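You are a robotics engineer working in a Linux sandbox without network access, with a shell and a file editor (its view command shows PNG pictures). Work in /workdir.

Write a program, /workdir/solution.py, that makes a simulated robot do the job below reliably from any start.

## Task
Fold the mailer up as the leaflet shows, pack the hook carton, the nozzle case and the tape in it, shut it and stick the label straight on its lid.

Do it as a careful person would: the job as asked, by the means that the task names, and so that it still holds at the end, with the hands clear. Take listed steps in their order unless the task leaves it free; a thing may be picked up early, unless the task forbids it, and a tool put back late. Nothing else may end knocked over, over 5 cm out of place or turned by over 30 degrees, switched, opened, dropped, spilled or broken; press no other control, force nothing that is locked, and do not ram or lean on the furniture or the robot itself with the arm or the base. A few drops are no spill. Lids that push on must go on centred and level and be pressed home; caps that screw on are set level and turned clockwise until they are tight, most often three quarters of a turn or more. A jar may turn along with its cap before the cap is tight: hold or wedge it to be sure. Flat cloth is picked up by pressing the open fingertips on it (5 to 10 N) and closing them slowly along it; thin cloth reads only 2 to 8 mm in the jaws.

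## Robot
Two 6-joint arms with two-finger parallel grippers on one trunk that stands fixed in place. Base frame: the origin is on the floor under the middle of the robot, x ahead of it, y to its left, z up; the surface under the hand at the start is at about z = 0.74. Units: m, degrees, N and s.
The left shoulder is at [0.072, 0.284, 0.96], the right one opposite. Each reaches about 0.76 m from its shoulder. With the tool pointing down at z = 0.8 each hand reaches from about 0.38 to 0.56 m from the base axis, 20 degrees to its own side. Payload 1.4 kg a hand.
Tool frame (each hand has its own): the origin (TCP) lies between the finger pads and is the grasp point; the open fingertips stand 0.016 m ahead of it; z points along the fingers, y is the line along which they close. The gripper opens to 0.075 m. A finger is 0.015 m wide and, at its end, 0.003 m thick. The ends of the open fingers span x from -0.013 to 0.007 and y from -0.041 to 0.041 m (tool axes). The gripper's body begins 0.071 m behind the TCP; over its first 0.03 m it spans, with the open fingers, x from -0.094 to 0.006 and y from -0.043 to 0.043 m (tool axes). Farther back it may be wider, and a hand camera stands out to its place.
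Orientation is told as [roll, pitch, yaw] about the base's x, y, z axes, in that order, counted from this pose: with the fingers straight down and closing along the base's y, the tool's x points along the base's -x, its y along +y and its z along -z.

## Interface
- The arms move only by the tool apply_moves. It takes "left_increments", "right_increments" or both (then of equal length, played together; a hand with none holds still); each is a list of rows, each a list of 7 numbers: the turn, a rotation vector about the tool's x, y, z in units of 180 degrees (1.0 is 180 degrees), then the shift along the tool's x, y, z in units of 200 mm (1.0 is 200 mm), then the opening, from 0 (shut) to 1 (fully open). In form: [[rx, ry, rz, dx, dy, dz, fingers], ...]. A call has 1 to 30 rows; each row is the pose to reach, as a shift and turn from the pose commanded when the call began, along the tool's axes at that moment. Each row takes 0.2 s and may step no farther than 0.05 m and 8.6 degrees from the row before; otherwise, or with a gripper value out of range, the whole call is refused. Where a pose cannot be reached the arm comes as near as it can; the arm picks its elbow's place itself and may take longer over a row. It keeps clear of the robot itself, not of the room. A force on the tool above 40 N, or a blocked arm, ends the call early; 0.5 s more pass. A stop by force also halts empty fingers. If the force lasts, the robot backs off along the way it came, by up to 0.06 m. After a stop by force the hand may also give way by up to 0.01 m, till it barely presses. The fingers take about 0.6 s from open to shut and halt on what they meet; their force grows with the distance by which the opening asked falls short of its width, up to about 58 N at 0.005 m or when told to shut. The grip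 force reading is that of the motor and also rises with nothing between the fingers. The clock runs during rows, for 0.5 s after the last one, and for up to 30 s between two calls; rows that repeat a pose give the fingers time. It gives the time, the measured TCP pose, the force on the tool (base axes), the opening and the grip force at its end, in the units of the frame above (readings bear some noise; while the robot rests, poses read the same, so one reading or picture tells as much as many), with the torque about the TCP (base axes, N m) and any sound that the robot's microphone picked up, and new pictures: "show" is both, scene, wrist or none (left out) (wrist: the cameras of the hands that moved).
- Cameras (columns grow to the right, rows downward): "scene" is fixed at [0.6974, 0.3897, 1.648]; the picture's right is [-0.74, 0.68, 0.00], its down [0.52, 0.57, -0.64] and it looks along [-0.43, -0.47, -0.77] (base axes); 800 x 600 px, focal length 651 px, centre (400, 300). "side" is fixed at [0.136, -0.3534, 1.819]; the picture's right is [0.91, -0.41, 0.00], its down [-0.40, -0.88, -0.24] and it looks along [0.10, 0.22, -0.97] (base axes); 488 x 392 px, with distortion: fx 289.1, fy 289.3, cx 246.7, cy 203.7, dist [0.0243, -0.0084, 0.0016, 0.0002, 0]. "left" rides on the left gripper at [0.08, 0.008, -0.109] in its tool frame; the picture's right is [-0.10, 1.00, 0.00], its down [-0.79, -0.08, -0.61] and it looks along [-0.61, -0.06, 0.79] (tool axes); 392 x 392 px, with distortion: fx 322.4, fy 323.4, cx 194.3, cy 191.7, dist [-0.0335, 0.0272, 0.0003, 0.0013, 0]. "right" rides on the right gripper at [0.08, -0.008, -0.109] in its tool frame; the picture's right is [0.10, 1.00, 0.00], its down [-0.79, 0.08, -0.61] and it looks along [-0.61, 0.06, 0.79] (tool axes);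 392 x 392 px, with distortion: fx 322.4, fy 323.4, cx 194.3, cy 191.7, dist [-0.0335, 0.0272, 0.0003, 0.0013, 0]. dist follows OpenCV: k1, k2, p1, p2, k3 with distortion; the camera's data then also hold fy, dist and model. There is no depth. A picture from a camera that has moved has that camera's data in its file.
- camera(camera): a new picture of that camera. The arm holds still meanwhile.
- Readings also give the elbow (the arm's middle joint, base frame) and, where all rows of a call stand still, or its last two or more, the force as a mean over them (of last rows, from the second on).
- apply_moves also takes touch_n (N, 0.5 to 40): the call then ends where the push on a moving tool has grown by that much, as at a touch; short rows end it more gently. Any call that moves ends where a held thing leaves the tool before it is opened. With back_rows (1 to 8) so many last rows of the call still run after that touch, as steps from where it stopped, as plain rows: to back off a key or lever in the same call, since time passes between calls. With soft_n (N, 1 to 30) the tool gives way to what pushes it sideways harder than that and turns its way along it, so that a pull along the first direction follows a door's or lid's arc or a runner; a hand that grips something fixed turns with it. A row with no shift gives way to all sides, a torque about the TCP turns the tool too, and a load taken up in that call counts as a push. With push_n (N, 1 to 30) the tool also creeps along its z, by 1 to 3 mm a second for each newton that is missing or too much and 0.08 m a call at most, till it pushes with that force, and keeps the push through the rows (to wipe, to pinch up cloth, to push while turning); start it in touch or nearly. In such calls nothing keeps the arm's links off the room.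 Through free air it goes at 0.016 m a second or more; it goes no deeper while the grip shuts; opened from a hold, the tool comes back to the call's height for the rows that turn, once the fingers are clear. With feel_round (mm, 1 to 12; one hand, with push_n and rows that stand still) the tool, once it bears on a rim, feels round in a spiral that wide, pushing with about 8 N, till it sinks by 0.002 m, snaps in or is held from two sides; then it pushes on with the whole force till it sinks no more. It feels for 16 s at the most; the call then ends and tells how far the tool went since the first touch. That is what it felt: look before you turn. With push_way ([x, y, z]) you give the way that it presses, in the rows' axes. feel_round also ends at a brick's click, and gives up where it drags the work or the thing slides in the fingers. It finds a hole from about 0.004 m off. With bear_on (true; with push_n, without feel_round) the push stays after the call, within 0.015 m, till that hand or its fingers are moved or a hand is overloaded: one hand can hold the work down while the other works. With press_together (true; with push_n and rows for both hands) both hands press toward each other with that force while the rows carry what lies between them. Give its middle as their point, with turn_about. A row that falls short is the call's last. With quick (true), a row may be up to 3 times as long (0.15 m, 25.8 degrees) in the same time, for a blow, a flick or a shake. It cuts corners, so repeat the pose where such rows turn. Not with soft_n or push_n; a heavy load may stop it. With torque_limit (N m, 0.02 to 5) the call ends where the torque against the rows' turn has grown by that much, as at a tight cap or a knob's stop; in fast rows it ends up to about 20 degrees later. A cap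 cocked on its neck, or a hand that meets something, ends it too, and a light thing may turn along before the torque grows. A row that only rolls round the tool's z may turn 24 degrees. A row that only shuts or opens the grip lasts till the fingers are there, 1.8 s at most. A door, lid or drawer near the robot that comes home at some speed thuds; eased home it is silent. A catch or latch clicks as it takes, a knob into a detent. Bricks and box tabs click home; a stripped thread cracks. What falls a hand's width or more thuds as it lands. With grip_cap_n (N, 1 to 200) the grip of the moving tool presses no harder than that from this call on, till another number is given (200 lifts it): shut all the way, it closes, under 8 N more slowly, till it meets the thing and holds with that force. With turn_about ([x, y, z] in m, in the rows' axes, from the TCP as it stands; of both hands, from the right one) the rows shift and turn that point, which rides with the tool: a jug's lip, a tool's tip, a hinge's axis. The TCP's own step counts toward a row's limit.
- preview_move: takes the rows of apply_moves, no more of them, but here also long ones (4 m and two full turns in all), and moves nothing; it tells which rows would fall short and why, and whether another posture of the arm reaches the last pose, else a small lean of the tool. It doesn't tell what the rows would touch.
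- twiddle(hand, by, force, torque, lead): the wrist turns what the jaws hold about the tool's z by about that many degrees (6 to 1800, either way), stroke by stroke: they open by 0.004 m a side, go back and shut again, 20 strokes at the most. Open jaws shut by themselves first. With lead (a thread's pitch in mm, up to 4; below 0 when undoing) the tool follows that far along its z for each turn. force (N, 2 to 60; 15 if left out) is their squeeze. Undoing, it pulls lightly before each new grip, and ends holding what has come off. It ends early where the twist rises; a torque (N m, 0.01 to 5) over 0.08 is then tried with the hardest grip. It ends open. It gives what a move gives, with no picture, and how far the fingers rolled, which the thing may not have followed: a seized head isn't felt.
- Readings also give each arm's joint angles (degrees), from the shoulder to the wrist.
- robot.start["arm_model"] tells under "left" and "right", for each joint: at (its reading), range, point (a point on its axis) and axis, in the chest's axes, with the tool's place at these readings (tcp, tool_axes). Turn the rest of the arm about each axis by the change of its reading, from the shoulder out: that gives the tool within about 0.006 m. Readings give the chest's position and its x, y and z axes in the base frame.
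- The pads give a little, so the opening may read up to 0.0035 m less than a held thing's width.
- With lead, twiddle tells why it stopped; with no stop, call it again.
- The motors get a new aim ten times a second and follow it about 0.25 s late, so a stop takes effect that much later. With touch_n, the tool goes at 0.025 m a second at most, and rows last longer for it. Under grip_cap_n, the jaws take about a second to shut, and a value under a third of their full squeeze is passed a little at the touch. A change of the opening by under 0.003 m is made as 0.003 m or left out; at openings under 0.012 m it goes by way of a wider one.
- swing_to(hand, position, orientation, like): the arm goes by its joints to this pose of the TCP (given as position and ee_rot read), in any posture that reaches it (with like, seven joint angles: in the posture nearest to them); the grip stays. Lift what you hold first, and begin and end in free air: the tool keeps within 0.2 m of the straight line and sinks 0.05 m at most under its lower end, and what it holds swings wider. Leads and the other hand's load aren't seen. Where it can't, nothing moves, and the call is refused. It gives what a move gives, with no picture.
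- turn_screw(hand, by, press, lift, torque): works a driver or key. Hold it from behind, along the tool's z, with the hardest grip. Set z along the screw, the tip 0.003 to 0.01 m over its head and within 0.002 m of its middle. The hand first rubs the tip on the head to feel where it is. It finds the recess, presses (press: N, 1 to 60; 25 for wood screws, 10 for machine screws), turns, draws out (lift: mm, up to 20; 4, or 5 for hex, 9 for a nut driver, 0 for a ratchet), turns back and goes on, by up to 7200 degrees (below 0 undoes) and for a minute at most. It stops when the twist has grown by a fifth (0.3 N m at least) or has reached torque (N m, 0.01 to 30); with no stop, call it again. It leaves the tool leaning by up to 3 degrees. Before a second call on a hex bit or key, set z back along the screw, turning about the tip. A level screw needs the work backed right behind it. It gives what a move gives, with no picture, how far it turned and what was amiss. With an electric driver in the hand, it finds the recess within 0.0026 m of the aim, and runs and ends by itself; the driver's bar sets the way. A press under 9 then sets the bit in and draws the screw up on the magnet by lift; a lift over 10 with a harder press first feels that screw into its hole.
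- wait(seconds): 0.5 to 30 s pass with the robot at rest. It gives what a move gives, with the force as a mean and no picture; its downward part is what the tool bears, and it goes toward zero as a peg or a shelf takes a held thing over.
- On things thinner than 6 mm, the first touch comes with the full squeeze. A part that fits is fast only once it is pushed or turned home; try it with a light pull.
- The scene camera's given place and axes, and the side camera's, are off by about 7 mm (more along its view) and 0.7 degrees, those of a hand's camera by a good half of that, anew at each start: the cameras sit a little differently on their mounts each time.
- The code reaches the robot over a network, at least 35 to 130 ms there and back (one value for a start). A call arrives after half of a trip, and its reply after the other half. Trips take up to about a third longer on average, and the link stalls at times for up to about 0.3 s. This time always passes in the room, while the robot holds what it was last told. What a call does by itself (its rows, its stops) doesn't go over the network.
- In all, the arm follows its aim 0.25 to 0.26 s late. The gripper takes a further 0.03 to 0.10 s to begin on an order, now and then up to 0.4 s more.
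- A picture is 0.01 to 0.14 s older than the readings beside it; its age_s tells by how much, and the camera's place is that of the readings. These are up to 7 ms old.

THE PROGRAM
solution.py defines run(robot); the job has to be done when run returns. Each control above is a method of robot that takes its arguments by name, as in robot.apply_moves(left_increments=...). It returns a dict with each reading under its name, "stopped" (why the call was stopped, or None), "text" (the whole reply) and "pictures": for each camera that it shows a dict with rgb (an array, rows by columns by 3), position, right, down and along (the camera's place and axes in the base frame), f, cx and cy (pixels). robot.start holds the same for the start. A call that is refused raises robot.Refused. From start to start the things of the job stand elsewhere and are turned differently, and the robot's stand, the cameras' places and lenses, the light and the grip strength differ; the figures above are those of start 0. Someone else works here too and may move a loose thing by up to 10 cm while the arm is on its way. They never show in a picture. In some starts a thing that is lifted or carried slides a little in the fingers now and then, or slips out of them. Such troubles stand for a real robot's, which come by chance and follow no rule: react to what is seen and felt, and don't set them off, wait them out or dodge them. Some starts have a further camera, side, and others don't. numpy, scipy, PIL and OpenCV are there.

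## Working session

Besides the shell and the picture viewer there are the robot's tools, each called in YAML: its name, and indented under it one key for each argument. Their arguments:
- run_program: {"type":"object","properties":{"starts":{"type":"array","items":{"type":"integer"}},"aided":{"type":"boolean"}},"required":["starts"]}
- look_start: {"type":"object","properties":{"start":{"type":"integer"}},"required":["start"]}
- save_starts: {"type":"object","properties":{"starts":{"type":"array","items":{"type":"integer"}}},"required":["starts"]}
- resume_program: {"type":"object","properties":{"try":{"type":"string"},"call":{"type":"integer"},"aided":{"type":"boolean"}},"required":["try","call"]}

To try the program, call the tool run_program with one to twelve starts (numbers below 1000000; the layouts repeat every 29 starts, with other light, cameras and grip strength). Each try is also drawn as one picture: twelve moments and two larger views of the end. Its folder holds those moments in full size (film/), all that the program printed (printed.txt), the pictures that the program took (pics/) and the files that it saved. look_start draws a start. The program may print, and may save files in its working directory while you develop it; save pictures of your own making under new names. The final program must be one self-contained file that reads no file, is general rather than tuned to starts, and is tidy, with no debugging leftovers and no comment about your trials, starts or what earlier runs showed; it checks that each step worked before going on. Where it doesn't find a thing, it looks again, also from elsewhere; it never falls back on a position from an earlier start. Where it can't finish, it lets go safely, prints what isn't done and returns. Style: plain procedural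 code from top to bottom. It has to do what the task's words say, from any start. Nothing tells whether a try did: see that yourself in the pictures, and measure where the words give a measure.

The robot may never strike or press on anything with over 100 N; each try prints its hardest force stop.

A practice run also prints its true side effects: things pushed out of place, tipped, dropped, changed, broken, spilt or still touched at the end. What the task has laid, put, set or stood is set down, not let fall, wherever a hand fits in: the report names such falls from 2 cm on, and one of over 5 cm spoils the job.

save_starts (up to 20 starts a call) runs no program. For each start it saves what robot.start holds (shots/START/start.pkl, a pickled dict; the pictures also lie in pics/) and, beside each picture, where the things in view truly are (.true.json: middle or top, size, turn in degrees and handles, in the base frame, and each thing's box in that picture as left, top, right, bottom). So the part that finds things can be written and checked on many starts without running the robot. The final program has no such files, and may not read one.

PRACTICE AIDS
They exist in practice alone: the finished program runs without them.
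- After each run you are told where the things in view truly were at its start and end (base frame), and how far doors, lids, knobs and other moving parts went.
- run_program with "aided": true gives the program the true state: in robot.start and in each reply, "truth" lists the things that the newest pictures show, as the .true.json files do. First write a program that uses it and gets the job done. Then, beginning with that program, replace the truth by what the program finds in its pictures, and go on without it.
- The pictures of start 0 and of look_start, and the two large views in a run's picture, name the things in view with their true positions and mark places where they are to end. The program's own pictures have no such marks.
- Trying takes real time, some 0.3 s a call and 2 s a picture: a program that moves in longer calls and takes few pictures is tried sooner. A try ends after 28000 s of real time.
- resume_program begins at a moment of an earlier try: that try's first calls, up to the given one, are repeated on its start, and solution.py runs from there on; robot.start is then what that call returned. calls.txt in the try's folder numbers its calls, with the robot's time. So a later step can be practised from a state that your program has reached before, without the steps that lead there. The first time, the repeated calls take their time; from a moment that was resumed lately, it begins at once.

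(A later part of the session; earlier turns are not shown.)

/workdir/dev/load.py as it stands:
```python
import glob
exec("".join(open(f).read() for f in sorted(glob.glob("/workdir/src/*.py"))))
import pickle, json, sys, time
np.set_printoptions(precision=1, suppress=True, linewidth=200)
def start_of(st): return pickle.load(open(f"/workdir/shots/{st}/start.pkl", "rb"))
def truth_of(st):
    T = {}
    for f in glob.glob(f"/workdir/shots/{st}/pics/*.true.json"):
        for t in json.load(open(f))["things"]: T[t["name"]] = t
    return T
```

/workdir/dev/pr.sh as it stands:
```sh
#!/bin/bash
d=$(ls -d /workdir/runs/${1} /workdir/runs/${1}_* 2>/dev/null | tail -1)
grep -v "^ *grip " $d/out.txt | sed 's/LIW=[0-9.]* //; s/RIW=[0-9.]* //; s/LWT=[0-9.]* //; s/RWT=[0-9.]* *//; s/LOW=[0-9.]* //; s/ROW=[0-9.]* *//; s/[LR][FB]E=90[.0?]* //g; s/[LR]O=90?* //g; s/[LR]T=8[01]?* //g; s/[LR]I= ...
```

run_program:
  starts: [29,31,32,34,35,36,38,40,42,43]
  aided: true

```text
start 29: the program ran to its end; ended at 917 s after 685 calls; force stops 0; side effects: none; picture: runs/124_start29/film.png
truly, at the start (base frame, m): mailer middle [0.306, -0.111, 0.741], turned -69.0 degrees; hook carton middle [0.336, -0.546, 0.752], turned 154.0 degrees; mailer inside top [0.31, -0.11, 0.743], turned -69.0 degrees; nozzle case middle [0.375, -0.477, 0.752], turned 144.0 degrees; tape middle [0.415, -0.407, 0.752], turned -30.0 degrees; label middle [0.34, 0.285, 0.815], turned -98.0 degrees; mailer left outer wall middle [0.26, 0.006, 0.741], turned to -0.0 degrees (shut 90.0, open 0.0); mailer left wall top middle [0.247, 0.04, 0.741], turned to 0.0 degrees (shut 90.0, open 0.0); mailer left back ear middle [0.344, 0.026, 0.741], turned to 0.0 degrees (shut 90.0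, open 0.0); mailer left front ear middle [0.185, -0.036, 0.741], turned to -0.0 degrees (shut 90.0, open 0.0); mailer left inner wall middle [0.234, 0.073, 0.741], turned to 0.0 degrees (shut 90.0, open 0.0); mailer back wall middle [0.387, -0.08, 0.741], turned to -0.0 degrees (shut 90.0, open 0.0); mailer front wall middle [0.226, -0.142, 0.741], turned to 0.0 degrees (shut 90.0, open 0.0); order tray middle [0.375, -0.477, 0.746], turned 150.0 degrees; mailer left lid wing middle [0.427, 0.05, 0.741], turned to 0.0 degrees (shut 90.0, open 0.0); mailer lid middle [0.466, -0.049, 0.741], turned to -0.0 degrees (shut 90.0, open 0.0)
truly, at the end (base frame, m): label middle [0.422, -0.105, 0.806], turned -108.0 degrees; label feeder middle [0.378, 0.279, 0.777], turned -98.0 degrees; order tray middle [0.375, -0.477, 0.746], turned 150.0 degrees; mailer right wall top middle [0.4, -0.172, 0.807], turned to 81.5 degrees (shut 90.0, open 0.0); mailer right outer wall middle [0.399, -0.176, 0.774], turned to 89.6 degrees (shut 90.0, open 0.0); mailer right inner wall middle [0.401, -0.169, 0.776], turned to 97.8 degrees (shut 90.0, open 0.0); mailer right lid wing middle [0.404, -0.165, 0.78], turned to 89.1 degrees (shut 90.0, open 0.0); mailer lid middle [0.428, -0.087, 0.804], turned to 91.5 degrees (shut 90.0, open 0.0); mailer front wall middle [0.376, -0.07, 0.774], turned to 89.3 degrees (shut 90.0, open 0.0); mailer back wall middle [0.479, -0.103, 0.774], turned to 91.1 degrees (shut 90.0, open 0.0); mailer left wall top middle [0.455, 0.0, 0.807], turned to 81.6 degrees (shut 90.0, open 0.0); mailer left outer wall middle [0.456, 0.003, 0.774], turned to 89.6 degrees (shut 90.0, open 0.0)
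truly, parts that move: mailer left outer wall turns from 90 (shut) to 0 (open) degrees: -0 at the start, -0 to 92.8 on the way, 89.6 at the end; mailer left wall top turns from 90 (shut) to 0 (open) degrees: 0 at the start, 0 to 99.1 on the way, 81.6 at the end; mailer left back ear turns from 90 (shut) to 0 (open) degrees: 0 at the start, -0.4 to 136.4 on the way, 89.5 at the end; mailer left front ear turns from 90 (shut) to 0 (open) degrees: -0 at the start, -0 to 140.8 on the way, 89.5 at the end; mailer left inner wall turns from 90 (shut) to 0 (open) degrees: 0 at the start, 0 to 106.7 on the way, 97.7 at the end; mailer back wall turns from 90 (shut) to 0 (open) degrees: -0 at the start, -0.1 to 139.2 on the way, 91.1 at the end; mailer front wall turns from 90 (shut) to 0 (open) degrees: 0 at the start, -0.3 to 113.1 on the way, 89.3 at the end; mailer left lid wing turns from 90 (shut) to 0 (open) degrees: 0 at the start, 0 to 158.4 on the way, 89.1 at the end
1 225; 2 334; 3 415; 4 495; 5 599; 6 644; 7 685;

start 31: the program ran to its end; ended at 832 s after 595 calls; force stops 1, the hardest at 66 N; side effects: none; picture: runs/124_start31/film.png
truly, at the start (base frame, m): mailer middle [0.318, -0.106, 0.741], turned -92.0 degrees; hook carton middle [0.529, -0.415, 0.752], turned -64.0 degrees; mailer inside top [0.322, -0.106, 0.743], turned -92.0 degrees; nozzle case middle [0.455, -0.446, 0.752], turned -74.0 degrees; tape middle [0.381, -0.476, 0.752], turned 112.0 degrees; label middle [0.363, 0.265, 0.815], turned -107.0 degrees; mailer left front ear middle [0.237, 0.011, 0.741], turned to -0.0 degrees (shut 90.0, open 0.0); mailer left outer wall middle [0.322, 0.02, 0.741], turned to -0.0 degrees (shut 90.0, open 0.0); mailer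 front wall middle [0.232, -0.103, 0.741], turned to 0.0 degrees (shut 90.0, open 0.0); mailer left wall top middle [0.324, 0.056, 0.741], turned to 0.0 degrees (shut 90.0, open 0.0); mailer left inner wall middle [0.325, 0.091, 0.741], turned to 0.0 degrees (shut 90.0, open 0.0); mailer left back ear middle [0.407, 0.005, 0.741], turned to 0.0 degrees (shut 90.0, open 0.0); mailer back wall middle [0.404, -0.109, 0.741], turned to -0.0 degrees (shut 90.0, open 0.0); mailer right front ear middle [0.229, -0.217, 0.741], turned to -0.0 degrees (shut 90.0, open 0.0); mailer right outer wall middle [0.313, -0.232, 0.741], turned to -0.0 degrees (shut 90.0, open 0.0); mailer left lid wing middle [0.493, -0.006, 0.741], turned to 0.0 degrees (shut 90.0, open 0.0)
truly, at the end (base frame, m): mailer middle [0.449, 0.004, 0.741], turned -117.0 degrees; hook carton middle [0.462, 0.052, 0.751], turned -24.0 degrees; nozzle case middle [0.442, 0.008, 0.751], turned -24.0 degrees; tape middle [0.424, -0.049, 0.751], turned 117.0 degrees; label middle [0.363, 0.265, 0.815], turned -107.0 degrees; mailer right lid wing middle [0.41, -0.069, 0.826], turned to 88.1 degrees (shut 90.0, open 0.0); mailer right wall top middle [0.408, -0.076, 0.807], turned to 81.9 degrees (shut 90.0, open 0.0); mailer right outer wall middle [0.406, -0.079, 0.774], turned to 89.6 degrees (shut 90.0, open 0.0); mailer right inner wall middle [0.409, -0.073, 0.776], turned to 97.4 degrees (shut 90.0, open 0.0); mailer tuck flap middle [0.407, 0.025, 0.865], turned to 74.1 degrees (shut 90.0, open 0.0); mailer lid middle [0.462, -0.003, 0.843], turned to 44.5 degrees (shut 90.0, open 0.0); mailer front wall middle [0.4, 0.029, 0.774], turned to 89.4 degrees (shut 90.0, open 0.0); mailer back wall middle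 [0.496, -0.02, 0.774], turned to 91.0 degrees (shut 90.0, open 0.0); label feeder middle [0.399, 0.254, 0.777], turned -107.0 degrees; mailer left lid wing middle [0.485, 0.078, 0.826], turned to 88.1 degrees (shut 90.0, open 0.0); mailer left wall top middle [0.49, 0.084, 0.807], turned to 81.5 degrees (shut 90.0, open 0.0)
truly, parts that move: mailer left front ear turns from 90 (shut) to 0 (open) degrees: -0 at the start, -0 to 140.5 on the way, 89.5 at the end; mailer left outer wall turns from 90 (shut) to 0 (open) degrees: -0 at the start, -0 to 91.9 on the way, 89.6 at the end; mailer front wall turns from 90 (shut) to 0 (open) degrees: 0 at the start, 0 to 114.7 on the way, 89.4 at the end; mailer left wall top turns from 90 (shut) to 0 (open) degrees: 0 at the start, 0 to 99.3 on the way, 81.5 at the end; mailer left inner wall turns from 90 (shut) to 0 (open) degrees: 0 at the start, 0 to 106.8 on the way, 97.8 at the end; mailer left back ear turns from 90 (shut) to 0 (open) degrees: 0 at the start, 0 to 135.8 on the way, 89.5 at the end; mailer back wall turns from 90 (shut) to 0 (open) degrees: -0 at the start, -0.1 to 138.9 on the way, 91 at the end; mailer right front ear turns from 90 (shut) to 0 (open) degrees: -0 at the start, -0 to 141.8 on the way, 89.5 at the end
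1 178; 2 290; 3 372; 4 441; 5 545; FAILED the lid does not stay shut

start 32: the program ran to its end; ended at 809 s after 621 calls; force stops 0; side effects: none; picture: runs/124_start32/film.png
truly, at the start (base frame, m): mailer middle [0.383, 0.001, 0.741], turned -93.0 degrees; hook carton middle [0.496, -0.47, 0.752], turned -171.0 degrees; mailer inside top [0.387, 0.001, 0.743], turned -93.0 degrees; nozzle case middle [0.489, -0.391, 0.752], turned 179.0 degrees; tape middle [0.483, -0.311, 0.752], turned 5.0 degrees; label middle [0.387, 0.372, 0.815], turned -120.0 degrees; mailer front wall middle [0.297, 0.005, 0.741], turned to 0.0 degrees (shut 90.0, open 0.0); mailer left front ear middle [0.303, 0.118, 0.741], turned to -0.0 degrees (shut 90.0, open 0.0); mailer right front ear middle [0.292, -0.109, 0.741], turned to -0.0 degrees (shut 90.0, open 0.0); mailer left outer wall middle [0.388, 0.127, 0.741], turned to -0.0 degrees (shut 90.0, open 0.0); mailer left wall top middle [0.39, 0.162, 0.741], turned to 0.0 degrees (shut 90.0, open 0.0); mailer right outer wall middle [0.377, -0.125, 0.741], turned to -0.0 degrees (shut 90.0, open 0.0); mailer back wall middle [0.469, -0.003, 0.741], turned to -0.0 degrees (shut 90.0, open 0.0); mailer left inner wall middle [0.392, 0.198, 0.741], turned to 0.0 degrees (shut 90.0, open 0.0); mailer right wall top middle [0.375, -0.161, 0.741], turned to 0.0 degrees (shut 90.0, open 0.0); mailer left back ear middle [0.473, 0.11, 0.741], turned to 0.0 degrees (shut 90.0, open 0.0)
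truly, at the end (base frame, m): label middle [0.419, -0.078, 0.806], turned -106.0 degrees; label feeder middle [0.42, 0.353, 0.777], turned -120.0 degrees; order tray middle [0.489, -0.391, 0.746], turned -175.0 degrees; mailer right wall top middle [0.399, -0.149, 0.807], turned to 83.7 degrees (shut 90.0, open 0.0); mailer right outer wall middle [0.399, -0.152, 0.774], turned to 89.6 degrees (shut 90.0, open 0.0); mailer right inner wall middle [0.4, -0.146, 0.775], turned to 95.7 degrees (shut 90.0, open 0.0); mailer right lid wing middle [0.403, -0.142, 0.78], turned to 89.1 degrees (shut 90.0, open 0.0); mailer lid middle [0.424, -0.062, 0.804], turned to 91.4 degrees (shut 90.0, open 0.0); mailer front wall middle [0.371, -0.048, 0.774], turned to 89.3 degrees (shut 90.0, open 0.0); mailer back wall middle [0.475, -0.077, 0.774], turned to 91.1 degrees (shut 90.0, open 0.0); mailer left wall top middle [0.448, 0.025, 0.807], turned to 81.2 degrees (shut 90.0, open 0.0); mailer left outer wall middle [0.448, 0.028, 0.774], turned to 89.6 degrees (shut 90.0, open 0.0)
truly, parts that move: mailer front wall turns from 90 (shut) to 0 (open) degrees: 0 at the start, -0.2 to 112.5 on the way, 89.3 at the end; mailer left front ear turns from 90 (shut) to 0 (open) degrees: -0 at the start, -0 to 142 on the way, 89.5 at the end; mailer right front ear turns from 90 (shut) to 0 (open) degrees: -0 at the start, -0 to 138.9 on the way, 89.5 at the end; mailer left outer wall turns from 90 (shut) to 0 (open) degrees: -0 at the start, -0 to 92.9 on the way, 89.6 at the end; mailer left wall top turns from 90 (shut) to 0 (open) degrees: 0 at the start, 0 to 99.3 on the way, 81.2 at the end; mailer right outer wall turns from 90 (shut) to 0 (open) degrees: -0 at the start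, -0 to 90.4 on the way, 89.6 at the end; mailer back wall turns from 90 (shut) to 0 (open) degrees: -0 at the start, -0 to 139.4 on the way, 91.1 at the end; mailer left inner wall turns from 90 (shut) to 0 (open) degrees: 0 at the start, 0 to 106.2 on the way, 98.1 at the end
1 167; 2 278; 3 362; 4 431; 5 535; 6 580; 7 621;

start 34: the program ran to its end; ended at 867 s after 642 calls; force stops 0; side effects: none; picture: runs/124_start34/film.png
truly, at the start (base frame, m): mailer middle [0.355, 0.024, 0.741], turned -77.0 degrees; hook carton middle [0.449, -0.279, 0.752], turned -16.0 degrees; mailer inside top [0.359, 0.025, 0.743], turned -77.0 degrees; nozzle case middle [0.422, -0.354, 0.752], turned -26.0 degrees; tape middle [0.394, -0.429, 0.752], turned 160.0 degrees; label middle [0.369, 0.402, 0.815], turned -99.0 degrees; mailer front wall middle [0.271, 0.005, 0.741], turned to 0.0 degrees (shut 90.0, open 0.0); mailer left front ear middle [0.246, 0.116, 0.741], turned to -0.0 degrees (shut 90.0, open 0.0); mailer left outer wall middle [0.326, 0.147, 0.741], turned to -0.0 degrees (shut 90.0, open 0.0); mailer left wall top middle [0.318, 0.182, 0.741], turned to 0.0 degrees (shut 90.0, open 0.0); mailer right front ear middle [0.298, -0.106, 0.741], turned to -0.0 degrees (shut 90.0, open 0.0); mailer back wall middle [0.439, 0.044, 0.741], turned to -0.0 degrees (shut 90.0, open 0.0); mailer left inner wall middle [0.31, 0.216, 0.741], turned to 0.0 degrees (shut 90.0, open 0.0); mailer left back ear middle [0.412, 0.155, 0.741], turned to 0.0 degrees (shut 90.0, open 0.0); mailer right outer wall middle [0.384, -0.098, 0.741], turned to -0.0 degrees (shut 90.0, open 0.0); mailer right wall top middle [0.392, -0.133, 0.741], turned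 to 0.0 degrees (shut 90.0, open 0.0)
truly, at the end (base frame, m): label middle [0.369, 0.402, 0.815], turned -99.0 degrees; mailer right wall top middle [0.391, -0.112, 0.807], turned to 83.4 degrees (shut 90.0, open 0.0); mailer right outer wall middle [0.39, -0.115, 0.774], turned to 89.6 degrees (shut 90.0, open 0.0); mailer right lid wing middle [0.394, -0.104, 0.781], turned to 89.1 degrees (shut 90.0, open 0.0); mailer right inner wall middle [0.392, -0.108, 0.775], turned to 95.9 degrees (shut 90.0, open 0.0); mailer lid middle [0.417, -0.025, 0.805], turned to 90.4 degrees (shut 90.0, open 0.0); mailer tuck flap middle [0.368, -0.01, 0.775], turned to 89.2 degrees (shut 90.0, open 0.0); mailer front wall middle [0.365, -0.01, 0.774], turned to 89.2 degrees (shut 90.0, open 0.0); mailer back wall middle [0.468, -0.041, 0.774], turned to 91.2 degrees (shut 90.0, open 0.0); label feeder middle [0.406, 0.396, 0.777], turned -99.0 degrees; order tray middle [0.422, -0.354, 0.746], turned -20.0 degrees; mailer left wall top middle [0.443, 0.061, 0.807], turned to 81.5 degrees (shut 90.0, open 0.0); mailer left lid wing middle [0.442, 0.053, 0.781], turned to 89.1 degrees (shut 90.0, open 0.0); mailer left inner wall middle [0.442, 0.057, 0.776], turned to 97.8 degrees (shut 90.0, open 0.0); mailer left outer wall middle [0.444, 0.064, 0.774], turned to 89.6 degrees (shut 90.0, open 0.0)
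truly, parts that move: mailer front wall turns from 90 (shut) to 0 (open) degrees: 0 at the start, -0.3 to 113.3 on the way, 89.2 at the end; mailer left front ear turns from 90 (shut) to 0 (open) degrees: -0 at the start, -0 to 141.4 on the way, 89.5 at the end; mailer left outer wall turns from 90 (shut) to 0 (open) degrees: -0 at the start, -0 to 91.2 on the way, 89.6 at the end; mailer left wall top turns from 90 (shut) to 0 (open) degrees: 0 at the start, 0 to 99.1 on the way, 81.5 at the end; mailer right front ear turns from 90 (shut) to 0 (open) degrees: -0 at the start, -0 to 138.5 on the way, 89.5 at the end; mailer back wall turns from 90 (shut) to 0 (open) degrees: -0 at the start, -0.1 to 139.2 on the way, 91.2 at the end; mailer left inner wall turns from 90 (shut) to 0 (open) degrees: 0 at the start, 0 to 109 on the way, 97.8 at the end; mailer left back ear turns from 90 (shut) to 0 (open) degrees: 0 at the start, 0 to 135 on the way, 89.5 at the end
1 233; 2 343; 3 424; 4 493; 5 597; FAILED the lid does not stay shut

start 35: the program ran to its end; ended at 926 s after 704 calls; force stops 1, the hardest at 92 N; side effects: none; picture: runs/124_start35/film.png
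truly, at the start (base frame, m): mailer middle [0.318, 0.0, 0.741], turned -71.0 degrees; hook carton middle [0.46, -0.349, 0.752], turned -102.0 degrees; mailer inside top [0.321, 0.002, 0.743], turned -71.0 degrees; nozzle case middle [0.383, -0.327, 0.752], turned -112.0 degrees; tape middle [0.306, -0.305, 0.752], turned 74.0 degrees; label middle [0.386, 0.368, 0.815], turned -116.0 degrees; mailer right inner wall middle [0.383, -0.186, 0.741], turned to 0.0 degrees (shut 90.0, open 0.0); mailer right wall top middle [0.371, -0.152, 0.741], turned to 0.0 degrees (shut 90.0, open 0.0); order tray middle [0.383, -0.327, 0.746], turned -106.0 degrees; mailer right outer wall middle [0.359, -0.118, 0.741], turned to -0.0 degrees (shut 90.0, open 0.0); mailer right front ear middle [0.275, -0.135, 0.741], turned to -0.0 degrees (shut 90.0, open 0.0); mailer left outer wall middle [0.276, 0.119, 0.741], turned to -0.0 degrees (shut 90.0, open 0.0); mailer left front ear middle [0.2, 0.08, 0.741], turned to -0.0 degrees (shut 90.0, open 0.0); mailer front wall middle [0.236, -0.028, 0.741], turned to 0.0 degrees (shut 90.0, open 0.0); mailer right back ear middle [0.436, -0.079, 0.741], turned to 0.0 degrees (shut 90.0, open 0.0); mailer left wall top middle [0.264, 0.153, 0.741], turned to 0.0 degrees (shut 90.0, open 0.0)
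truly, at the end (base frame, m): label middle [0.411, 0.003, 0.815], turned -114.0 degrees; label feeder middle [0.421, 0.352, 0.777], turned -116.0 degrees; order tray middle [0.383, -0.327, 0.746], turned -106.0 degrees; mailer right wall top middle [0.383, -0.074, 0.806], turned to 92.9 degrees (shut 90.0, open 0.0); mailer right outer wall middle [0.381, -0.077, 0.774], turned to 89.6 degrees (shut 90.0, open 0.0); mailer left wall top middle [0.455, 0.091, 0.807], turned to 80.6 degrees (shut 90.0, open 0.0); mailer left lid wing middle [0.45, 0.085, 0.788], turned to 88.9 degrees (shut 90.0, open 0.0); mailer left outer wall middle [0.457, 0.094, 0.774], turned to 89.6 degrees (shut 90.0, open 0.0); mailer tuck flap middle [0.372, 0.029, 0.789], turned to 96.4 degrees (shut 90.0, open 0.0); mailer front wall middle [0.369, 0.031, 0.774], turned to 89.5 degrees (shut 90.0, open 0.0); mailer lid middle [0.42, 0.009, 0.812], turned to 82.6 degrees (shut 90.0, open 0.0); mailer back wall middle [0.468, -0.013, 0.774], turned to 91.2 degrees (shut 90.0, open 0.0)
truly, parts that move: mailer right inner wall turns from 90 (shut) to 0 (open) degrees: 0 at the start, -0.1 to 101.5 on the way, 86.4 at the end; mailer right wall top turns from 90 (shut) to 0 (open) degrees: 0 at the start, 0 to 99 on the way, 92.9 at the end; mailer right outer wall turns from 90 (shut) to 0 (open) degrees: -0 at the start, -0 to 90.8 on the way, 89.6 at the end; mailer right front ear turns from 90 (shut) to 0 (open) degrees: -0 at the start, -0 to 139.1 on the way, 89.5 at the end; mailer left outer wall turns from 90 (shut) to 0 (open) degrees: -0 at the start, -0 to 90.4 on the way, 89.6 at the end; mailer left front ear turns from 90 (shut) to 0 (open) degrees: -0 at the start, -0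 to 141.8 on the way, 89.5 at the end; mailer front wall turns from 90 (shut) to 0 (open) degrees: 0 at the start, -0.3 to 111.9 on the way, 89.5 at the end; mailer right back ear turns from 90 (shut) to 0 (open) degrees: 0 at the start, -12.5 to 133.7 on the way, 89.5 at the end
1 220; 2 353; 3 433; 4 502; 5 606; 6 651; 7 704;

start 36: the program ran to its end; ended at 846 s after 648 calls; force stops 0; side effects: none; picture: runs/124_start36/film.png
truly, at the start (base frame, m): mailer middle [0.407, -0.069, 0.741], turned -59.0 degrees; hook carton middle [0.518, -0.391, 0.752], turned 102.0 degrees; mailer inside top [0.411, -0.067, 0.743], turned -59.0 degrees; nozzle case middle [0.597, -0.38, 0.752], turned 92.0 degrees; tape middle [0.676, -0.368, 0.752], turned -82.0 degrees; label middle [0.419, 0.359, 0.815], turned -86.0 degrees; mailer left wall top middle [0.323, 0.069, 0.741], turned to 0.0 degrees (shut 90.0, open 0.0); mailer left inner wall middle [0.304, 0.099, 0.741], turned to 0.0 degrees (shut 90.0, open 0.0); mailer left front ear middle [0.275, -0.016, 0.741], turned to -0.0 degrees (shut 90.0, open 0.0); mailer left outer wall middle [0.342, 0.039, 0.741], turned to -0.0 degrees (shut 90.0, open 0.0); mailer left back ear middle [0.421, 0.073, 0.741], turned to 0.0 degrees (shut 90.0, open 0.0); mailer right front ear middle [0.394, -0.21, 0.741], turned to -0.0 degrees (shut 90.0, open 0.0); mailer front wall middle [0.334, -0.114, 0.741], turned to 0.0 degrees (shut 90.0, open 0.0); mailer right outer wall middle [0.473, -0.176, 0.741], turned to -0.0 degrees (shut 90.0, open 0.0); mailer right wall top middle [0.492, -0.207, 0.741], turned to 0.0 degrees (shut 90.0, open 0.0); mailer back wall middle [0.481, -0.024, 0.741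], turned to -0.0 degrees (shut 90.0, open 0.0)
truly, at the end (base frame, m): label middle [0.411, -0.059, 0.806], turned -107.0 degrees; label feeder middle [0.457, 0.362, 0.777], turned -86.0 degrees; mailer right wall top middle [0.391, -0.128, 0.807], turned to 82.7 degrees (shut 90.0, open 0.0); mailer right outer wall middle [0.39, -0.131, 0.774], turned to 89.6 degrees (shut 90.0, open 0.0); mailer right inner wall middle [0.392, -0.124, 0.775], turned to 96.6 degrees (shut 90.0, open 0.0); order tray middle [0.597, -0.38, 0.746], turned 98.0 degrees; mailer lid middle [0.417, -0.041, 0.804], turned to 91.5 degrees (shut 90.0, open 0.0); mailer left wall top middle [0.443, 0.045, 0.807], turned to 81.1 degrees (shut 90.0, open 0.0); mailer left outer wall middle [0.444, 0.048, 0.774], turned to 89.6 degrees (shut 90.0, open 0.0); mailer front wall middle [0.365, -0.026, 0.774], turned to 89.3 degrees (shut 90.0, open 0.0); mailer back wall middle [0.468, -0.057, 0.774], turned to 91.1 degrees (shut 90.0, open 0.0)
truly, parts that move: mailer left wall top turns from 90 (shut) to 0 (open) degrees: 0 at the start, 0 to 99.2 on the way, 81.1 at the end; mailer left inner wall turns from 90 (shut) to 0 (open) degrees: 0 at the start, 0 to 109.1 on the way, 98.2 at the end; mailer left front ear turns from 90 (shut) to 0 (open) degrees: -0 at the start, -0 to 138.1 on the way, 89.5 at the end; mailer left outer wall turns from 90 (shut) to 0 (open) degrees: -0 at the start, -0 to 92.1 on the way, 89.6 at the end; mailer left back ear turns from 90 (shut) to 0 (open) degrees: 0 at the start, 0 to 134.6 on the way, 89.5 at the end; mailer right front ear turns from 90 (shut) to 0 (open) degrees: -0 at the start, -0.1 to 142.3 on the way, 89.5 at the end; mailer front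 wall turns from 90 (shut) to 0 (open) degrees: 0 at the start, 0 to 114.2 on the way, 89.3 at the end; mailer right outer wall turns from 90 (shut) to 0 (open) degrees: -0 at the start, -0 to 91.8 on the way, 89.6 at the end
1 192; 2 302; 3 386; 4 455; 5 559; 6 604; 7 648;

start 38: the program ran to its end; ended at 129 s after 138 calls; force stops 0; side effects: order box on the floor; picture: runs/124_start38/film.png
truly, at the start (base frame, m): mailer middle [0.456, -0.051, 0.741], turned -86.0 degrees; hook carton middle [0.54, -0.325, 0.752], turned 17.0 degrees; mailer inside top [0.46, -0.05, 0.743], turned -86.0 degrees; nozzle case middle [0.559, -0.403, 0.752], turned 7.0 degrees; tape middle [0.578, -0.481, 0.752], turned -167.0 degrees; label middle [0.523, 0.37, 0.815], turned -92.0 degrees; mailer left front ear middle [0.363, 0.056, 0.741], turned to -0.0 degrees (shut 90.0, open 0.0); mailer front wall middle [0.37, -0.057, 0.741], turned to 0.0 degrees (shut 90.0, open 0.0); mailer left outer wall middle [0.447, 0.075, 0.741], turned to -0.0 degrees (shut 90.0, open 0.0); mailer left wall top middle [0.444, 0.111, 0.741], turned to 0.0 degrees (shut 90.0, open 0.0); mailer left inner wall middle [0.441, 0.146, 0.741], turned to 0.0 degrees (shut 90.0, open 0.0); mailer right front ear middle [0.38, -0.171, 0.741], turned to -0.0 degrees (shut 90.0, open 0.0); mailer left back ear middle [0.532, 0.069, 0.741], turned to 0.0 degrees (shut 90.0, open 0.0); mailer back wall middle [0.543, -0.044, 0.741], turned to -0.0 degrees (shut 90.0, open 0.0); mailer right outer wall middle [0.466, -0.176, 0.741], turned to -0.0 degrees (shut 90.0, open 0.0); mailer right wall top middle [0.469, -0.212, 0.741], turned to 0.0 degrees (shut 90.0, open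 0.0)
truly, at the end (base frame, m): mailer middle [0.259, 0.262, 0.028], turned -96.0 degrees; hook carton middle [0.54, -0.325, 0.752], turned 17.0 degrees; mailer inside top [0.255, 0.262, 0.027], turned -96.0 degrees; nozzle case middle [0.559, -0.403, 0.752], turned 7.0 degrees; tape middle [0.578, -0.481, 0.752], turned -167.0 degrees; label middle [0.523, 0.37, 0.815], turned -92.0 degrees; order tray middle [0.559, -0.403, 0.746], turned 13.0 degrees
truly, parts that move: mailer left front ear turns from 90 (shut) to 0 (open) degrees: -0 at the start, -9.5 to -0 on the way, -1.5 at the end; mailer front wall turns from 90 (shut) to 0 (open) degrees: 0 at the start, -4 to 0 on the way, -1.5 at the end; mailer left outer wall turns from 90 (shut) to 0 (open) degrees: -0 at the start, -0.1 to 0.4 on the way, -0.1 at the end; mailer left wall top turns from 90 (shut) to 0 (open) degrees: 0 at the start, 0 to 0.1 on the way, 0.1 at the end; mailer left inner wall turns from 90 (shut) to 0 (open) degrees: 0 at the start, 0 to 0.1 on the way, 0.1 at the end; mailer right front ear turns from 90 (shut) to 0 (open) degrees: -0 at the start, -2.1 to 0.4 on the way, -1.5 at the end; mailer left back ear turns from 90 (shut) to 0 (open) degrees: 0 at the start, 0 to 0.6 on the way, 0.6 at the end; mailer back wall turns from 90 (shut) to 0 (open) degrees: -0 at the start, -0 to -0 on the way, -0 at the end
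FAILED too many stops

start 40: the program ran to its end; ended at 420 s after 321 calls; force stops 0; side effects: order box left front ear is still touched; order box left back ear is still touched; picture: runs/124_start40/film.png
truly, at the start (base frame, m): mailer middle [0.293, 0.022, 0.741], turned -94.0 degrees; hook carton middle [0.491, -0.251, 0.752], turned -42.0 degrees; mailer inside top [0.297, 0.022, 0.743], turned -94.0 degrees; nozzle case middle [0.433, -0.307, 0.752], turned -52.0 degrees; tape middle [0.376, -0.363, 0.752], turned 134.0 degrees; label middle [0.305, 0.425, 0.815], turned -92.0 degrees; mailer left outer wall middle [0.303, 0.148, 0.741], turned to -0.0 degrees (shut 90.0, open 0.0); mailer left back ear middle [0.387, 0.129, 0.741], turned to 0.0 degrees (shut 90.0, open 0.0); mailer back wall middle [0.38, 0.016, 0.741], turned to -0.0 degrees (shut 90.0, open 0.0); mailer left wall top middle [0.306, 0.184, 0.741], turned to 0.0 degrees (shut 90.0, open 0.0); mailer left front ear middle [0.217, 0.142, 0.741], turned to -0.0 degrees (shut 90.0, open 0.0); mailer front wall middle [0.207, 0.029, 0.741], turned to 0.0 degrees (shut 90.0, open 0.0); mailer left inner wall middle [0.308, 0.219, 0.741], turned to 0.0 degrees (shut 90.0, open 0.0); mailer left lid wing middle [0.472, 0.115, 0.741], turned to 0.0 degrees (shut 90.0, open 0.0); mailer lid middle [0.464, 0.009, 0.741], turned to -0.0 degrees (shut 90.0, open 0.0); mailer right back ear middle [0.369, -0.098, 0.741], turned to 0.0 degrees (shut 90.0, open 0.0)
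truly, at the end (base frame, m): mailer middle [0.394, 0.026, 0.742], turned -86.0 degrees; hook carton middle [0.491, -0.251, 0.752], turned -42.0 degrees; mailer inside top [0.398, 0.026, 0.743], turned -86.0 degrees; nozzle case middle [0.433, -0.307, 0.752], turned -52.0 degrees; tape middle [0.376, -0.363, 0.752], turned 134.0 degrees; label middle [0.305, 0.425, 0.815], turned -92.0 degrees; mailer right inner wall middle [0.4, -0.06, 0.776], turned to 103.0 degrees (shut 90.0, open 0.0); mailer right outer wall middle [0.4, -0.067, 0.774], turned to 90.0 degrees (shut 90.0, open 0.0); mailer right front ear middle [0.371, -0.066, 0.772], turned to 89.5 degrees (shut 90.0, open 0.0); mailer left outer wall middle [0.386, 0.144, 0.763], turned to 40.5 degrees (shut 90.0, open 0.0); mailer left front ear middle [0.358, 0.114, 0.772], turned to 89.4 degrees (shut 90.0, open 0.0); mailer right wall top middle [0.4, -0.064, 0.807], turned to 76.2 degrees (shut 90.0, open 0.0); mailer left back ear middle [0.42, 0.118, 0.774], turned to 89.5 degrees (shut 90.0, open 0.0); mailer right back ear middle [0.432, -0.062, 0.774], turned to 89.5 degrees (shut 90.0, open 0.0); mailer left wall top middle [0.384, 0.171, 0.786], turned to 7.2 degrees (shut 90.0, open 0.0); mailer left inner wall middle [0.382, 0.193, 0.813], turned to 2.8 degrees (shut 90.0, open 0.0)
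truly, parts that move: mailer left outer wall turns from 90 (shut) to 0 (open) degrees: -0 at the start, -0 to 90.8 on the way, 40.5 at the end; mailer left back ear turns from 90 (shut) to 0 (open) degrees: 0 at the start, -1.2 to 134.4 on the way, 89.5 at the end; mailer back wall turns from 90 (shut) to 0 (open) degrees: -0 at the start, -0 to 139.9 on the way, 86.4 at the end; mailer left wall top turns from 90 (shut) to 0 (open) degrees: 0 at the start, 0 to 19.4 on the way, 7.2 at the end; mailer left front ear turns from 90 (shut) to 0 (open) degrees: -0 at the start, -0 to 142.4 on the way, 89.4 at the end; mailer front wall turns from 90 (shut) to 0 (open) degrees: 0 at the start, -0.5 to 111.4 on the way, 91.2 at the end; mailer left inner wall turns from 90 (shut) to 0 (open) degrees: 0 at the start, 0 to 13.5 on the way, 2.8 at the end; mailer left lid wing turns from 90 (shut) to 0 (open) degrees: 0 at the start, 0 to 0.1 on the way, 0.1 at the end
1 154; 2 265; FAILED the right side wall does not lock

start 42: the program ran to its end; ended at 300 s after 250 calls; force stops 1, the hardest at 40 N; side effects: order box front is still touched; picture: runs/124_start42/film.png
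truly, at the start (base frame, m): mailer middle [0.357, -0.136, 0.741], turned -105.0 degrees; hook carton middle [0.55, -0.423, 0.752], turned -78.0 degrees; mailer inside top [0.361, -0.137, 0.743], turned -105.0 degrees; nozzle case middle [0.471, -0.434, 0.752], turned -88.0 degrees; tape middle [0.391, -0.446, 0.752], turned 98.0 degrees; label middle [0.415, 0.241, 0.815], turned -89.0 degrees; mailer left front ear middle [0.304, -0.004, 0.741], turned to -0.0 degrees (shut 90.0, open 0.0); mailer left outer wall middle [0.39, -0.014, 0.741], turned to -0.0 degrees (shut 90.0, open 0.0); mailer front wall middle [0.274, -0.114, 0.741], turned to 0.0 degrees (shut 90.0, open 0.0); mailer left wall top middle [0.399, 0.02, 0.741], turned to 0.0 degrees (shut 90.0, open 0.0); mailer left inner wall middle [0.408, 0.054, 0.741], turned to 0.0 degrees (shut 90.0, open 0.0); mailer right wall top middle [0.316, -0.293, 0.741], turned to 0.0 degrees (shut 90.0, open 0.0); mailer right inner wall middle [0.307, -0.327, 0.741], turned to 0.0 degrees (shut 90.0, open 0.0); mailer right outer wall middle [0.325, -0.258, 0.741], turned to -0.0 degrees (shut 90.0, open 0.0); mailer right front ear middle [0.246, -0.224, 0.741], turned to -0.0 degrees (shut 90.0, open 0.0); mailer left back ear middle [0.469, -0.048, 0.741], turned to 0.0 degrees (shut 90.0, open 0.0)
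truly, at the end (base frame, m): mailer middle [0.433, -0.089, 0.742], turned -78.0 degrees; hook carton middle [0.55, -0.423, 0.752], turned -78.0 degrees; mailer inside top [0.436, -0.088, 0.743], turned -78.0 degrees; nozzle case middle [0.471, -0.434, 0.752], turned -88.0 degrees; tape middle [0.391, -0.446, 0.752], turned 98.0 degrees; label middle [0.415, 0.241, 0.815], turned -89.0 degrees; mailer right front ear middle [0.371, -0.213, 0.755], turned to 35.4 degrees (shut 90.0, open 0.0); mailer left front ear middle [0.326, 0.006, 0.742], turned to 1.4 degrees (shut 90.0, open 0.0); mailer front wall middle [0.348, -0.106, 0.741], turned to -0.0 degrees (shut 90.0, open 0.0); mailer right outer wall middle [0.458, -0.212, 0.742], turned to 0.0 degrees (shut 90.0, open 0.0); mailer right wall top middle [0.465, -0.247, 0.742], turned to 0.0 degrees (shut 90.0, open 0.0); mailer left outer wall middle [0.407, 0.035, 0.742], turned to 0.6 degrees (shut 90.0, open 0.0); mailer right inner wall middle [0.472, -0.282, 0.742], turned to -0.0 degrees (shut 90.0, open 0.0); mailer left wall top middle [0.4, 0.07, 0.742], turned to 0.6 degrees (shut 90.0, open 0.0); mailer right back ear middle [0.514, -0.188, 0.772], turned to 4.6 degrees (shut 90.0, open 0.0); mailer left back ear middle [0.471, 0.036, 0.771], turned to -1.1 degrees (shut 90.0, open 0.0)
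truly, parts that move: mailer left front ear turns from 90 (shut) to 0 (open) degrees: -0 at the start, -0 to 1.4 on the way, 1.4 at the end; mailer left outer wall turns from 90 (shut) to 0 (open) degrees: -0 at the start, -0 to 0.7 on the way, 0.6 at the end; mailer front wall turns from 90 (shut) to 0 (open) degrees: 0 at the start, 0 to 2 on the way, -0 at the end; mailer left wall top turns from 90 (shut) to 0 (open) degrees: 0 at the start, 0 to 0.6 on the way, 0.6 at the end; mailer left inner wall turns from 90 (shut) to 0 (open) degrees: 0 at the start, 0 to 0 on the way, 0 at the end; mailer right wall top turns from 90 (shut) to 0 (open) degrees: 0 at the start, 0 to 0.1 on the way, 0 at the end; mailer right inner wall turns from 90 (shut) to 0 (open) degrees: 0 at the start, -0.1 to 0 on the way, -0 at the end; mailer right outer wall turns from 90 (shut) to 0 (open) degrees: -0 at the start, -0 to 0.7 on the way, 0 at the end
FAILED a panel does not come off the table

start 43: the program ran to its end; ended at 428 s after 323 calls; force stops 0; side effects: order box left front ear is still touched; order box left back ear is still touched; picture: runs/124_start43/film.png
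truly, at the start (base frame, m): mailer middle [0.421, 0.048, 0.741], turned -89.0 degrees; hook carton middle [0.571, -0.367, 0.752], turned -148.0 degrees; mailer inside top [0.425, 0.048, 0.743], turned -89.0 degrees; nozzle case middle [0.534, -0.296, 0.752], turned -158.0 degrees; tape middle [0.496, -0.226, 0.752], turned 28.0 degrees; label middle [0.444, 0.428, 0.815], turned -87.0 degrees; mailer left front ear middle [0.335, 0.161, 0.741], turned to -0.0 degrees (shut 90.0, open 0.0); mailer front wall middle [0.335, 0.047, 0.741], turned to 0.0 degrees (shut 90.0, open 0.0); mailer left outer wall middle [0.42, 0.174, 0.741], turned to -0.0 degrees (shut 90.0, open 0.0); mailer left wall top middle [0.419, 0.21, 0.741], turned to 0.0 degrees (shut 90.0, open 0.0); mailer left inner wall middle [0.419, 0.245, 0.741], turned to 0.0 degrees (shut 90.0, open 0.0); mailer right front ear middle [0.338, -0.067, 0.741], turned to -0.0 degrees (shut 90.0, open 0.0); mailer left back ear middle [0.505, 0.163, 0.741], turned to 0.0 degrees (shut 90.0, open 0.0); mailer back wall middle [0.508, 0.049, 0.741], turned to -0.0 degrees (shut 90.0, open 0.0); mailer right outer wall middle [0.423, -0.078, 0.741], turned to -0.0 degrees (shut 90.0, open 0.0); mailer right wall top middle [0.424, -0.114, 0.741], turned to 0.0 degrees (shut 90.0, open 0.0)
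truly, at the end (base frame, m): mailer middle [0.396, 0.024, 0.741], turned -89.0 degrees; hook carton middle [0.571, -0.367, 0.752], turned -148.0 degrees; mailer inside top [0.4, 0.024, 0.743], turned -89.0 degrees; nozzle case middle [0.534, -0.296, 0.752], turned -158.0 degrees; tape middle [0.496, -0.226, 0.752], turned 28.0 degrees; label middle [0.444, 0.428, 0.815], turned -87.0 degrees; mailer right inner wall middle [0.398, -0.062, 0.776], turned to 100.3 degrees (shut 90.0, open 0.0); mailer right outer wall middle [0.398, -0.069, 0.774], turned to 89.9 degrees (shut 90.0, open 0.0); mailer right front ear middle [0.368, -0.066, 0.772], turned to 89.5 degrees (shut 90.0, open 0.0); mailer left outer wall middle [0.394, 0.143, 0.762], turned to 39.9 degrees (shut 90.0, open 0.0); mailer left front ear middle [0.365, 0.114, 0.772], turned to 88.4 degrees (shut 90.0, open 0.0); mailer right wall top middle [0.398, -0.066, 0.807], turned to 79.0 degrees (shut 90.0, open 0.0); mailer left back ear middle [0.427, 0.115, 0.774], turned to 88.7 degrees (shut 90.0, open 0.0); mailer left wall top middle [0.393, 0.17, 0.786], turned to 4.2 degrees (shut 90.0, open 0.0); mailer left inner wall middle [0.393, 0.195, 0.811], turned to 1.3 degrees (shut 90.0, open 0.0); mailer front wall middle [0.343, 0.023, 0.774], turned to 91.2 degrees (shut 90.0, open 0.0)
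truly, parts that move: mailer left front ear turns from 90 (shut) to 0 (open) degrees: -0 at the start, -0 to 140.7 on the way, 88.4 at the end; mailer front wall turns from 90 (shut) to 0 (open) degrees: 0 at the start, 0 to 113.8 on the way, 91.2 at the end; mailer left outer wall turns from 90 (shut) to 0 (open) degrees: -0 at the start, -0 to 92.6 on the way, 39.9 at the end; mailer left wall top turns from 90 (shut) to 0 (open) degrees: 0 at the start, 0 to 16.6 on the way, 4.2 at the end; mailer left inner wall turns from 90 (shut) to 0 (open) degrees: 0 at the start, 0 to 14.6 on the way, 1.3 at the end; mailer right front ear turns from 90 (shut) to 0 (open) degrees: -0 at the start, -0 to 139.3 on the way, 89.5 at the end; mailer left back ear turns from 90 (shut) to 0 (open) degrees: 0 at the start, -1.2 to 133.3 on the way, 88.7 at the end; mailer back wall turns from 90 (shut) to 0 (open) degrees: -0 at the start, -0.1 to 138.7 on the way, 85.5 at the end
1 158; 2 267; FAILED the right side wall does not lock
```

```bash
cd /workdir; cat runs/124_start38/out.txt | cut -c1-190 | sed 's/  */ /g' | head -30; echo ======; dev/pr.sh 124_start42 | tail -32; python3 dev/show.py 124_start38 | cut -c1-600
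```

```text
blank 1.28 [460. -55. 6.]
search hook carton 0.11
search hook carton 0.89
search nozzle case 0.79
search tape 0.88
search label 0.86
SOUND heard: thud
dragged l tip [ -76. 115.7 -104. ] lag [-1.5 0.8 -0.7] rot [ 0.1 0.2 -0.1] F [-1.3 1.2 1.1] op 0.0 
dragged r tip [ -74.1 -114.5 -101.7] lag [-0.6 -0.5 0.8] rot [ 0.2 0.1 -0. ] F [-0.4 -0.6 1.9] op 0.0 
blank 0.52 [-215. 165. 60.]
ROOM left [18, 20, 12, -29]
STOP out of reach
SHORT out of reach ["left hand out of reach, approached as far as the arm can: row 13 (row 13: the arm would meet the robot's body; short by 0.039 m and 2.0 degrees)"]
ROOM left [-29]
STOP out of reach
SHORT out of reach ["left hand out of reach, approached as far as the arm can: row 10 (row 10: the arm would meet the robot's body; short by 0.006 m and 0.0 degrees)"]
STOP out of reach
SHORT out of reach ["left hand out of reach, approached as far as the arm can: row 7 (row 7: the arm would meet the robot's body; short by 0.003 m and 3.0 degrees)"]
STOP out of reach
SHORT out of reach ["left hand out of reach, approached as far as the arm can: row 1 (row 1: the arm would meet the robot's body; short by 0.004 m and 1.0 degrees)"]
STOP out of reach
SHORT out of reach ["left hand out of reach, approached as far as the arm can: row 1 (row 1: the arm would meet the robot's body; short by 0.009 m and 3.0 degrees)"]
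STOP out of reach
SHORT out of reach ["left hand out of reach, approached as far as the arm can: row 1 (row 1: the arm would meet the robot's body; short by 0.009 m and 3.0 degrees)"]
FAILED too many stops
======
dragged l tip [ 24.8 111.7 5.4] lag [21.5 -8.5 10.1] rot [-1.4 -5.3 -0.4] F [ 4.4 0.4 11.9] op 0.0 
dragged r tip [ 13.7 -116.6 4.8] lag [-27.8 -5.4 0.4] rot [-1.2 5.9 -1.5] F [-1.6 -1.3 12.3] op 0.0 
blank 1.56 [ 350. -105. -2.]
blank 1.61 [ 355. -105. -2.]
sightings [6, 5]
search hook carton 0.85
search nozzle case 0.87
search tape 0.80
search label 0.88
gauge [-8.8 -0.7 -0.8] pose [ 346.2 -113.6 -1.5]
CK 0 call 129 t 150.5 wall 231
take_ear:4 c134 t158 (346 -115 -2) moved -1 -2 -0 err [-0.9 -1.6 -0. ] tilt 0.5 sh 0.97 
take_ear:7 c147 t169 (345 -115 -2) moved -0 1 -0 err [-1. -0.9 -0.1] tilt 0.5 sh 0.94 
lift: floor -0.6 held 13.1
ear r tip [ 92. -105.8 19.1] lag [0. 0.5 1.3] rot [0.1 0. 0.2] F [-1.6 -0. 1.3] op 2.0 
raise_back_wall:7 c171 t203 (355 -97 -16) moved 4 5 -1 err [-0.7 -0.8 0.2] tilt 0.3 sh 0.99 back=24/24 RBE=26/26
ear r tip [ 80.9 -104.6 33.9] lag [-1.8 3. 3.4] rot [ 0.8 0.7 -0.7] F [2.6 0.4 1.3] op 2.0 
ROOM right [50, 54, 43, 21, 9, 3, 2]
ROOM right [2, 3, 9, 21, 28]
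raise_back_wall:21 c185 t231 (422 -93 11) moved -7 8 3 err [-0.5 -0.6 0. ] tilt 0.0 sh 0.97 back=75/76 RBE=6/5 RW=-13/-14
take_ear:4 c190 t235 (422 -94 11) moved -0 -0 -0 err [-0.7 -0.9 0. ] tilt 0.2 sh 0.97 
take_ear:7 c200 t243 (422 -94 11) moved 0 0 0 err [-1.2 -0.8 -0. ] tilt 0.4 sh 0.98 
lift: floor 0.0 held 12.7
STOP stopped in row 2 (right hand): the force on the tool passed its limit 
SHORT stopped in row 2 (right hand): the force on the tool passed its limit at 40 N (the readings are from after the stop); the commanded po
ear r tip [ -90.4 -109.2 17.1] lag [ 1.6 -2.9 -0.7] rot [-0.8 -0.1 -0.7] F [-0.9 -1.8 -1.8] op 0.0 
take_ear:7 c218 t264 (422 -91 11) moved 1 2 -1 err [-1.1 -1. 0.1] tilt 0.3 sh 0.95 RFE=0/35
lift: floor -0.5 held 2.0
lift: floor -0.6 held 2.3
lift: floor -0.4 held 2.8
lift: floor -0.6 held 3.0
FAILED a panel does not come off the table
[(0, '', 'scene'), (1, '', 'side'), (2, '', 'right'), (3, '', 'scene'), (4, '', 'side'), (5, '', 'scene'), (6, '', 'side')]
```

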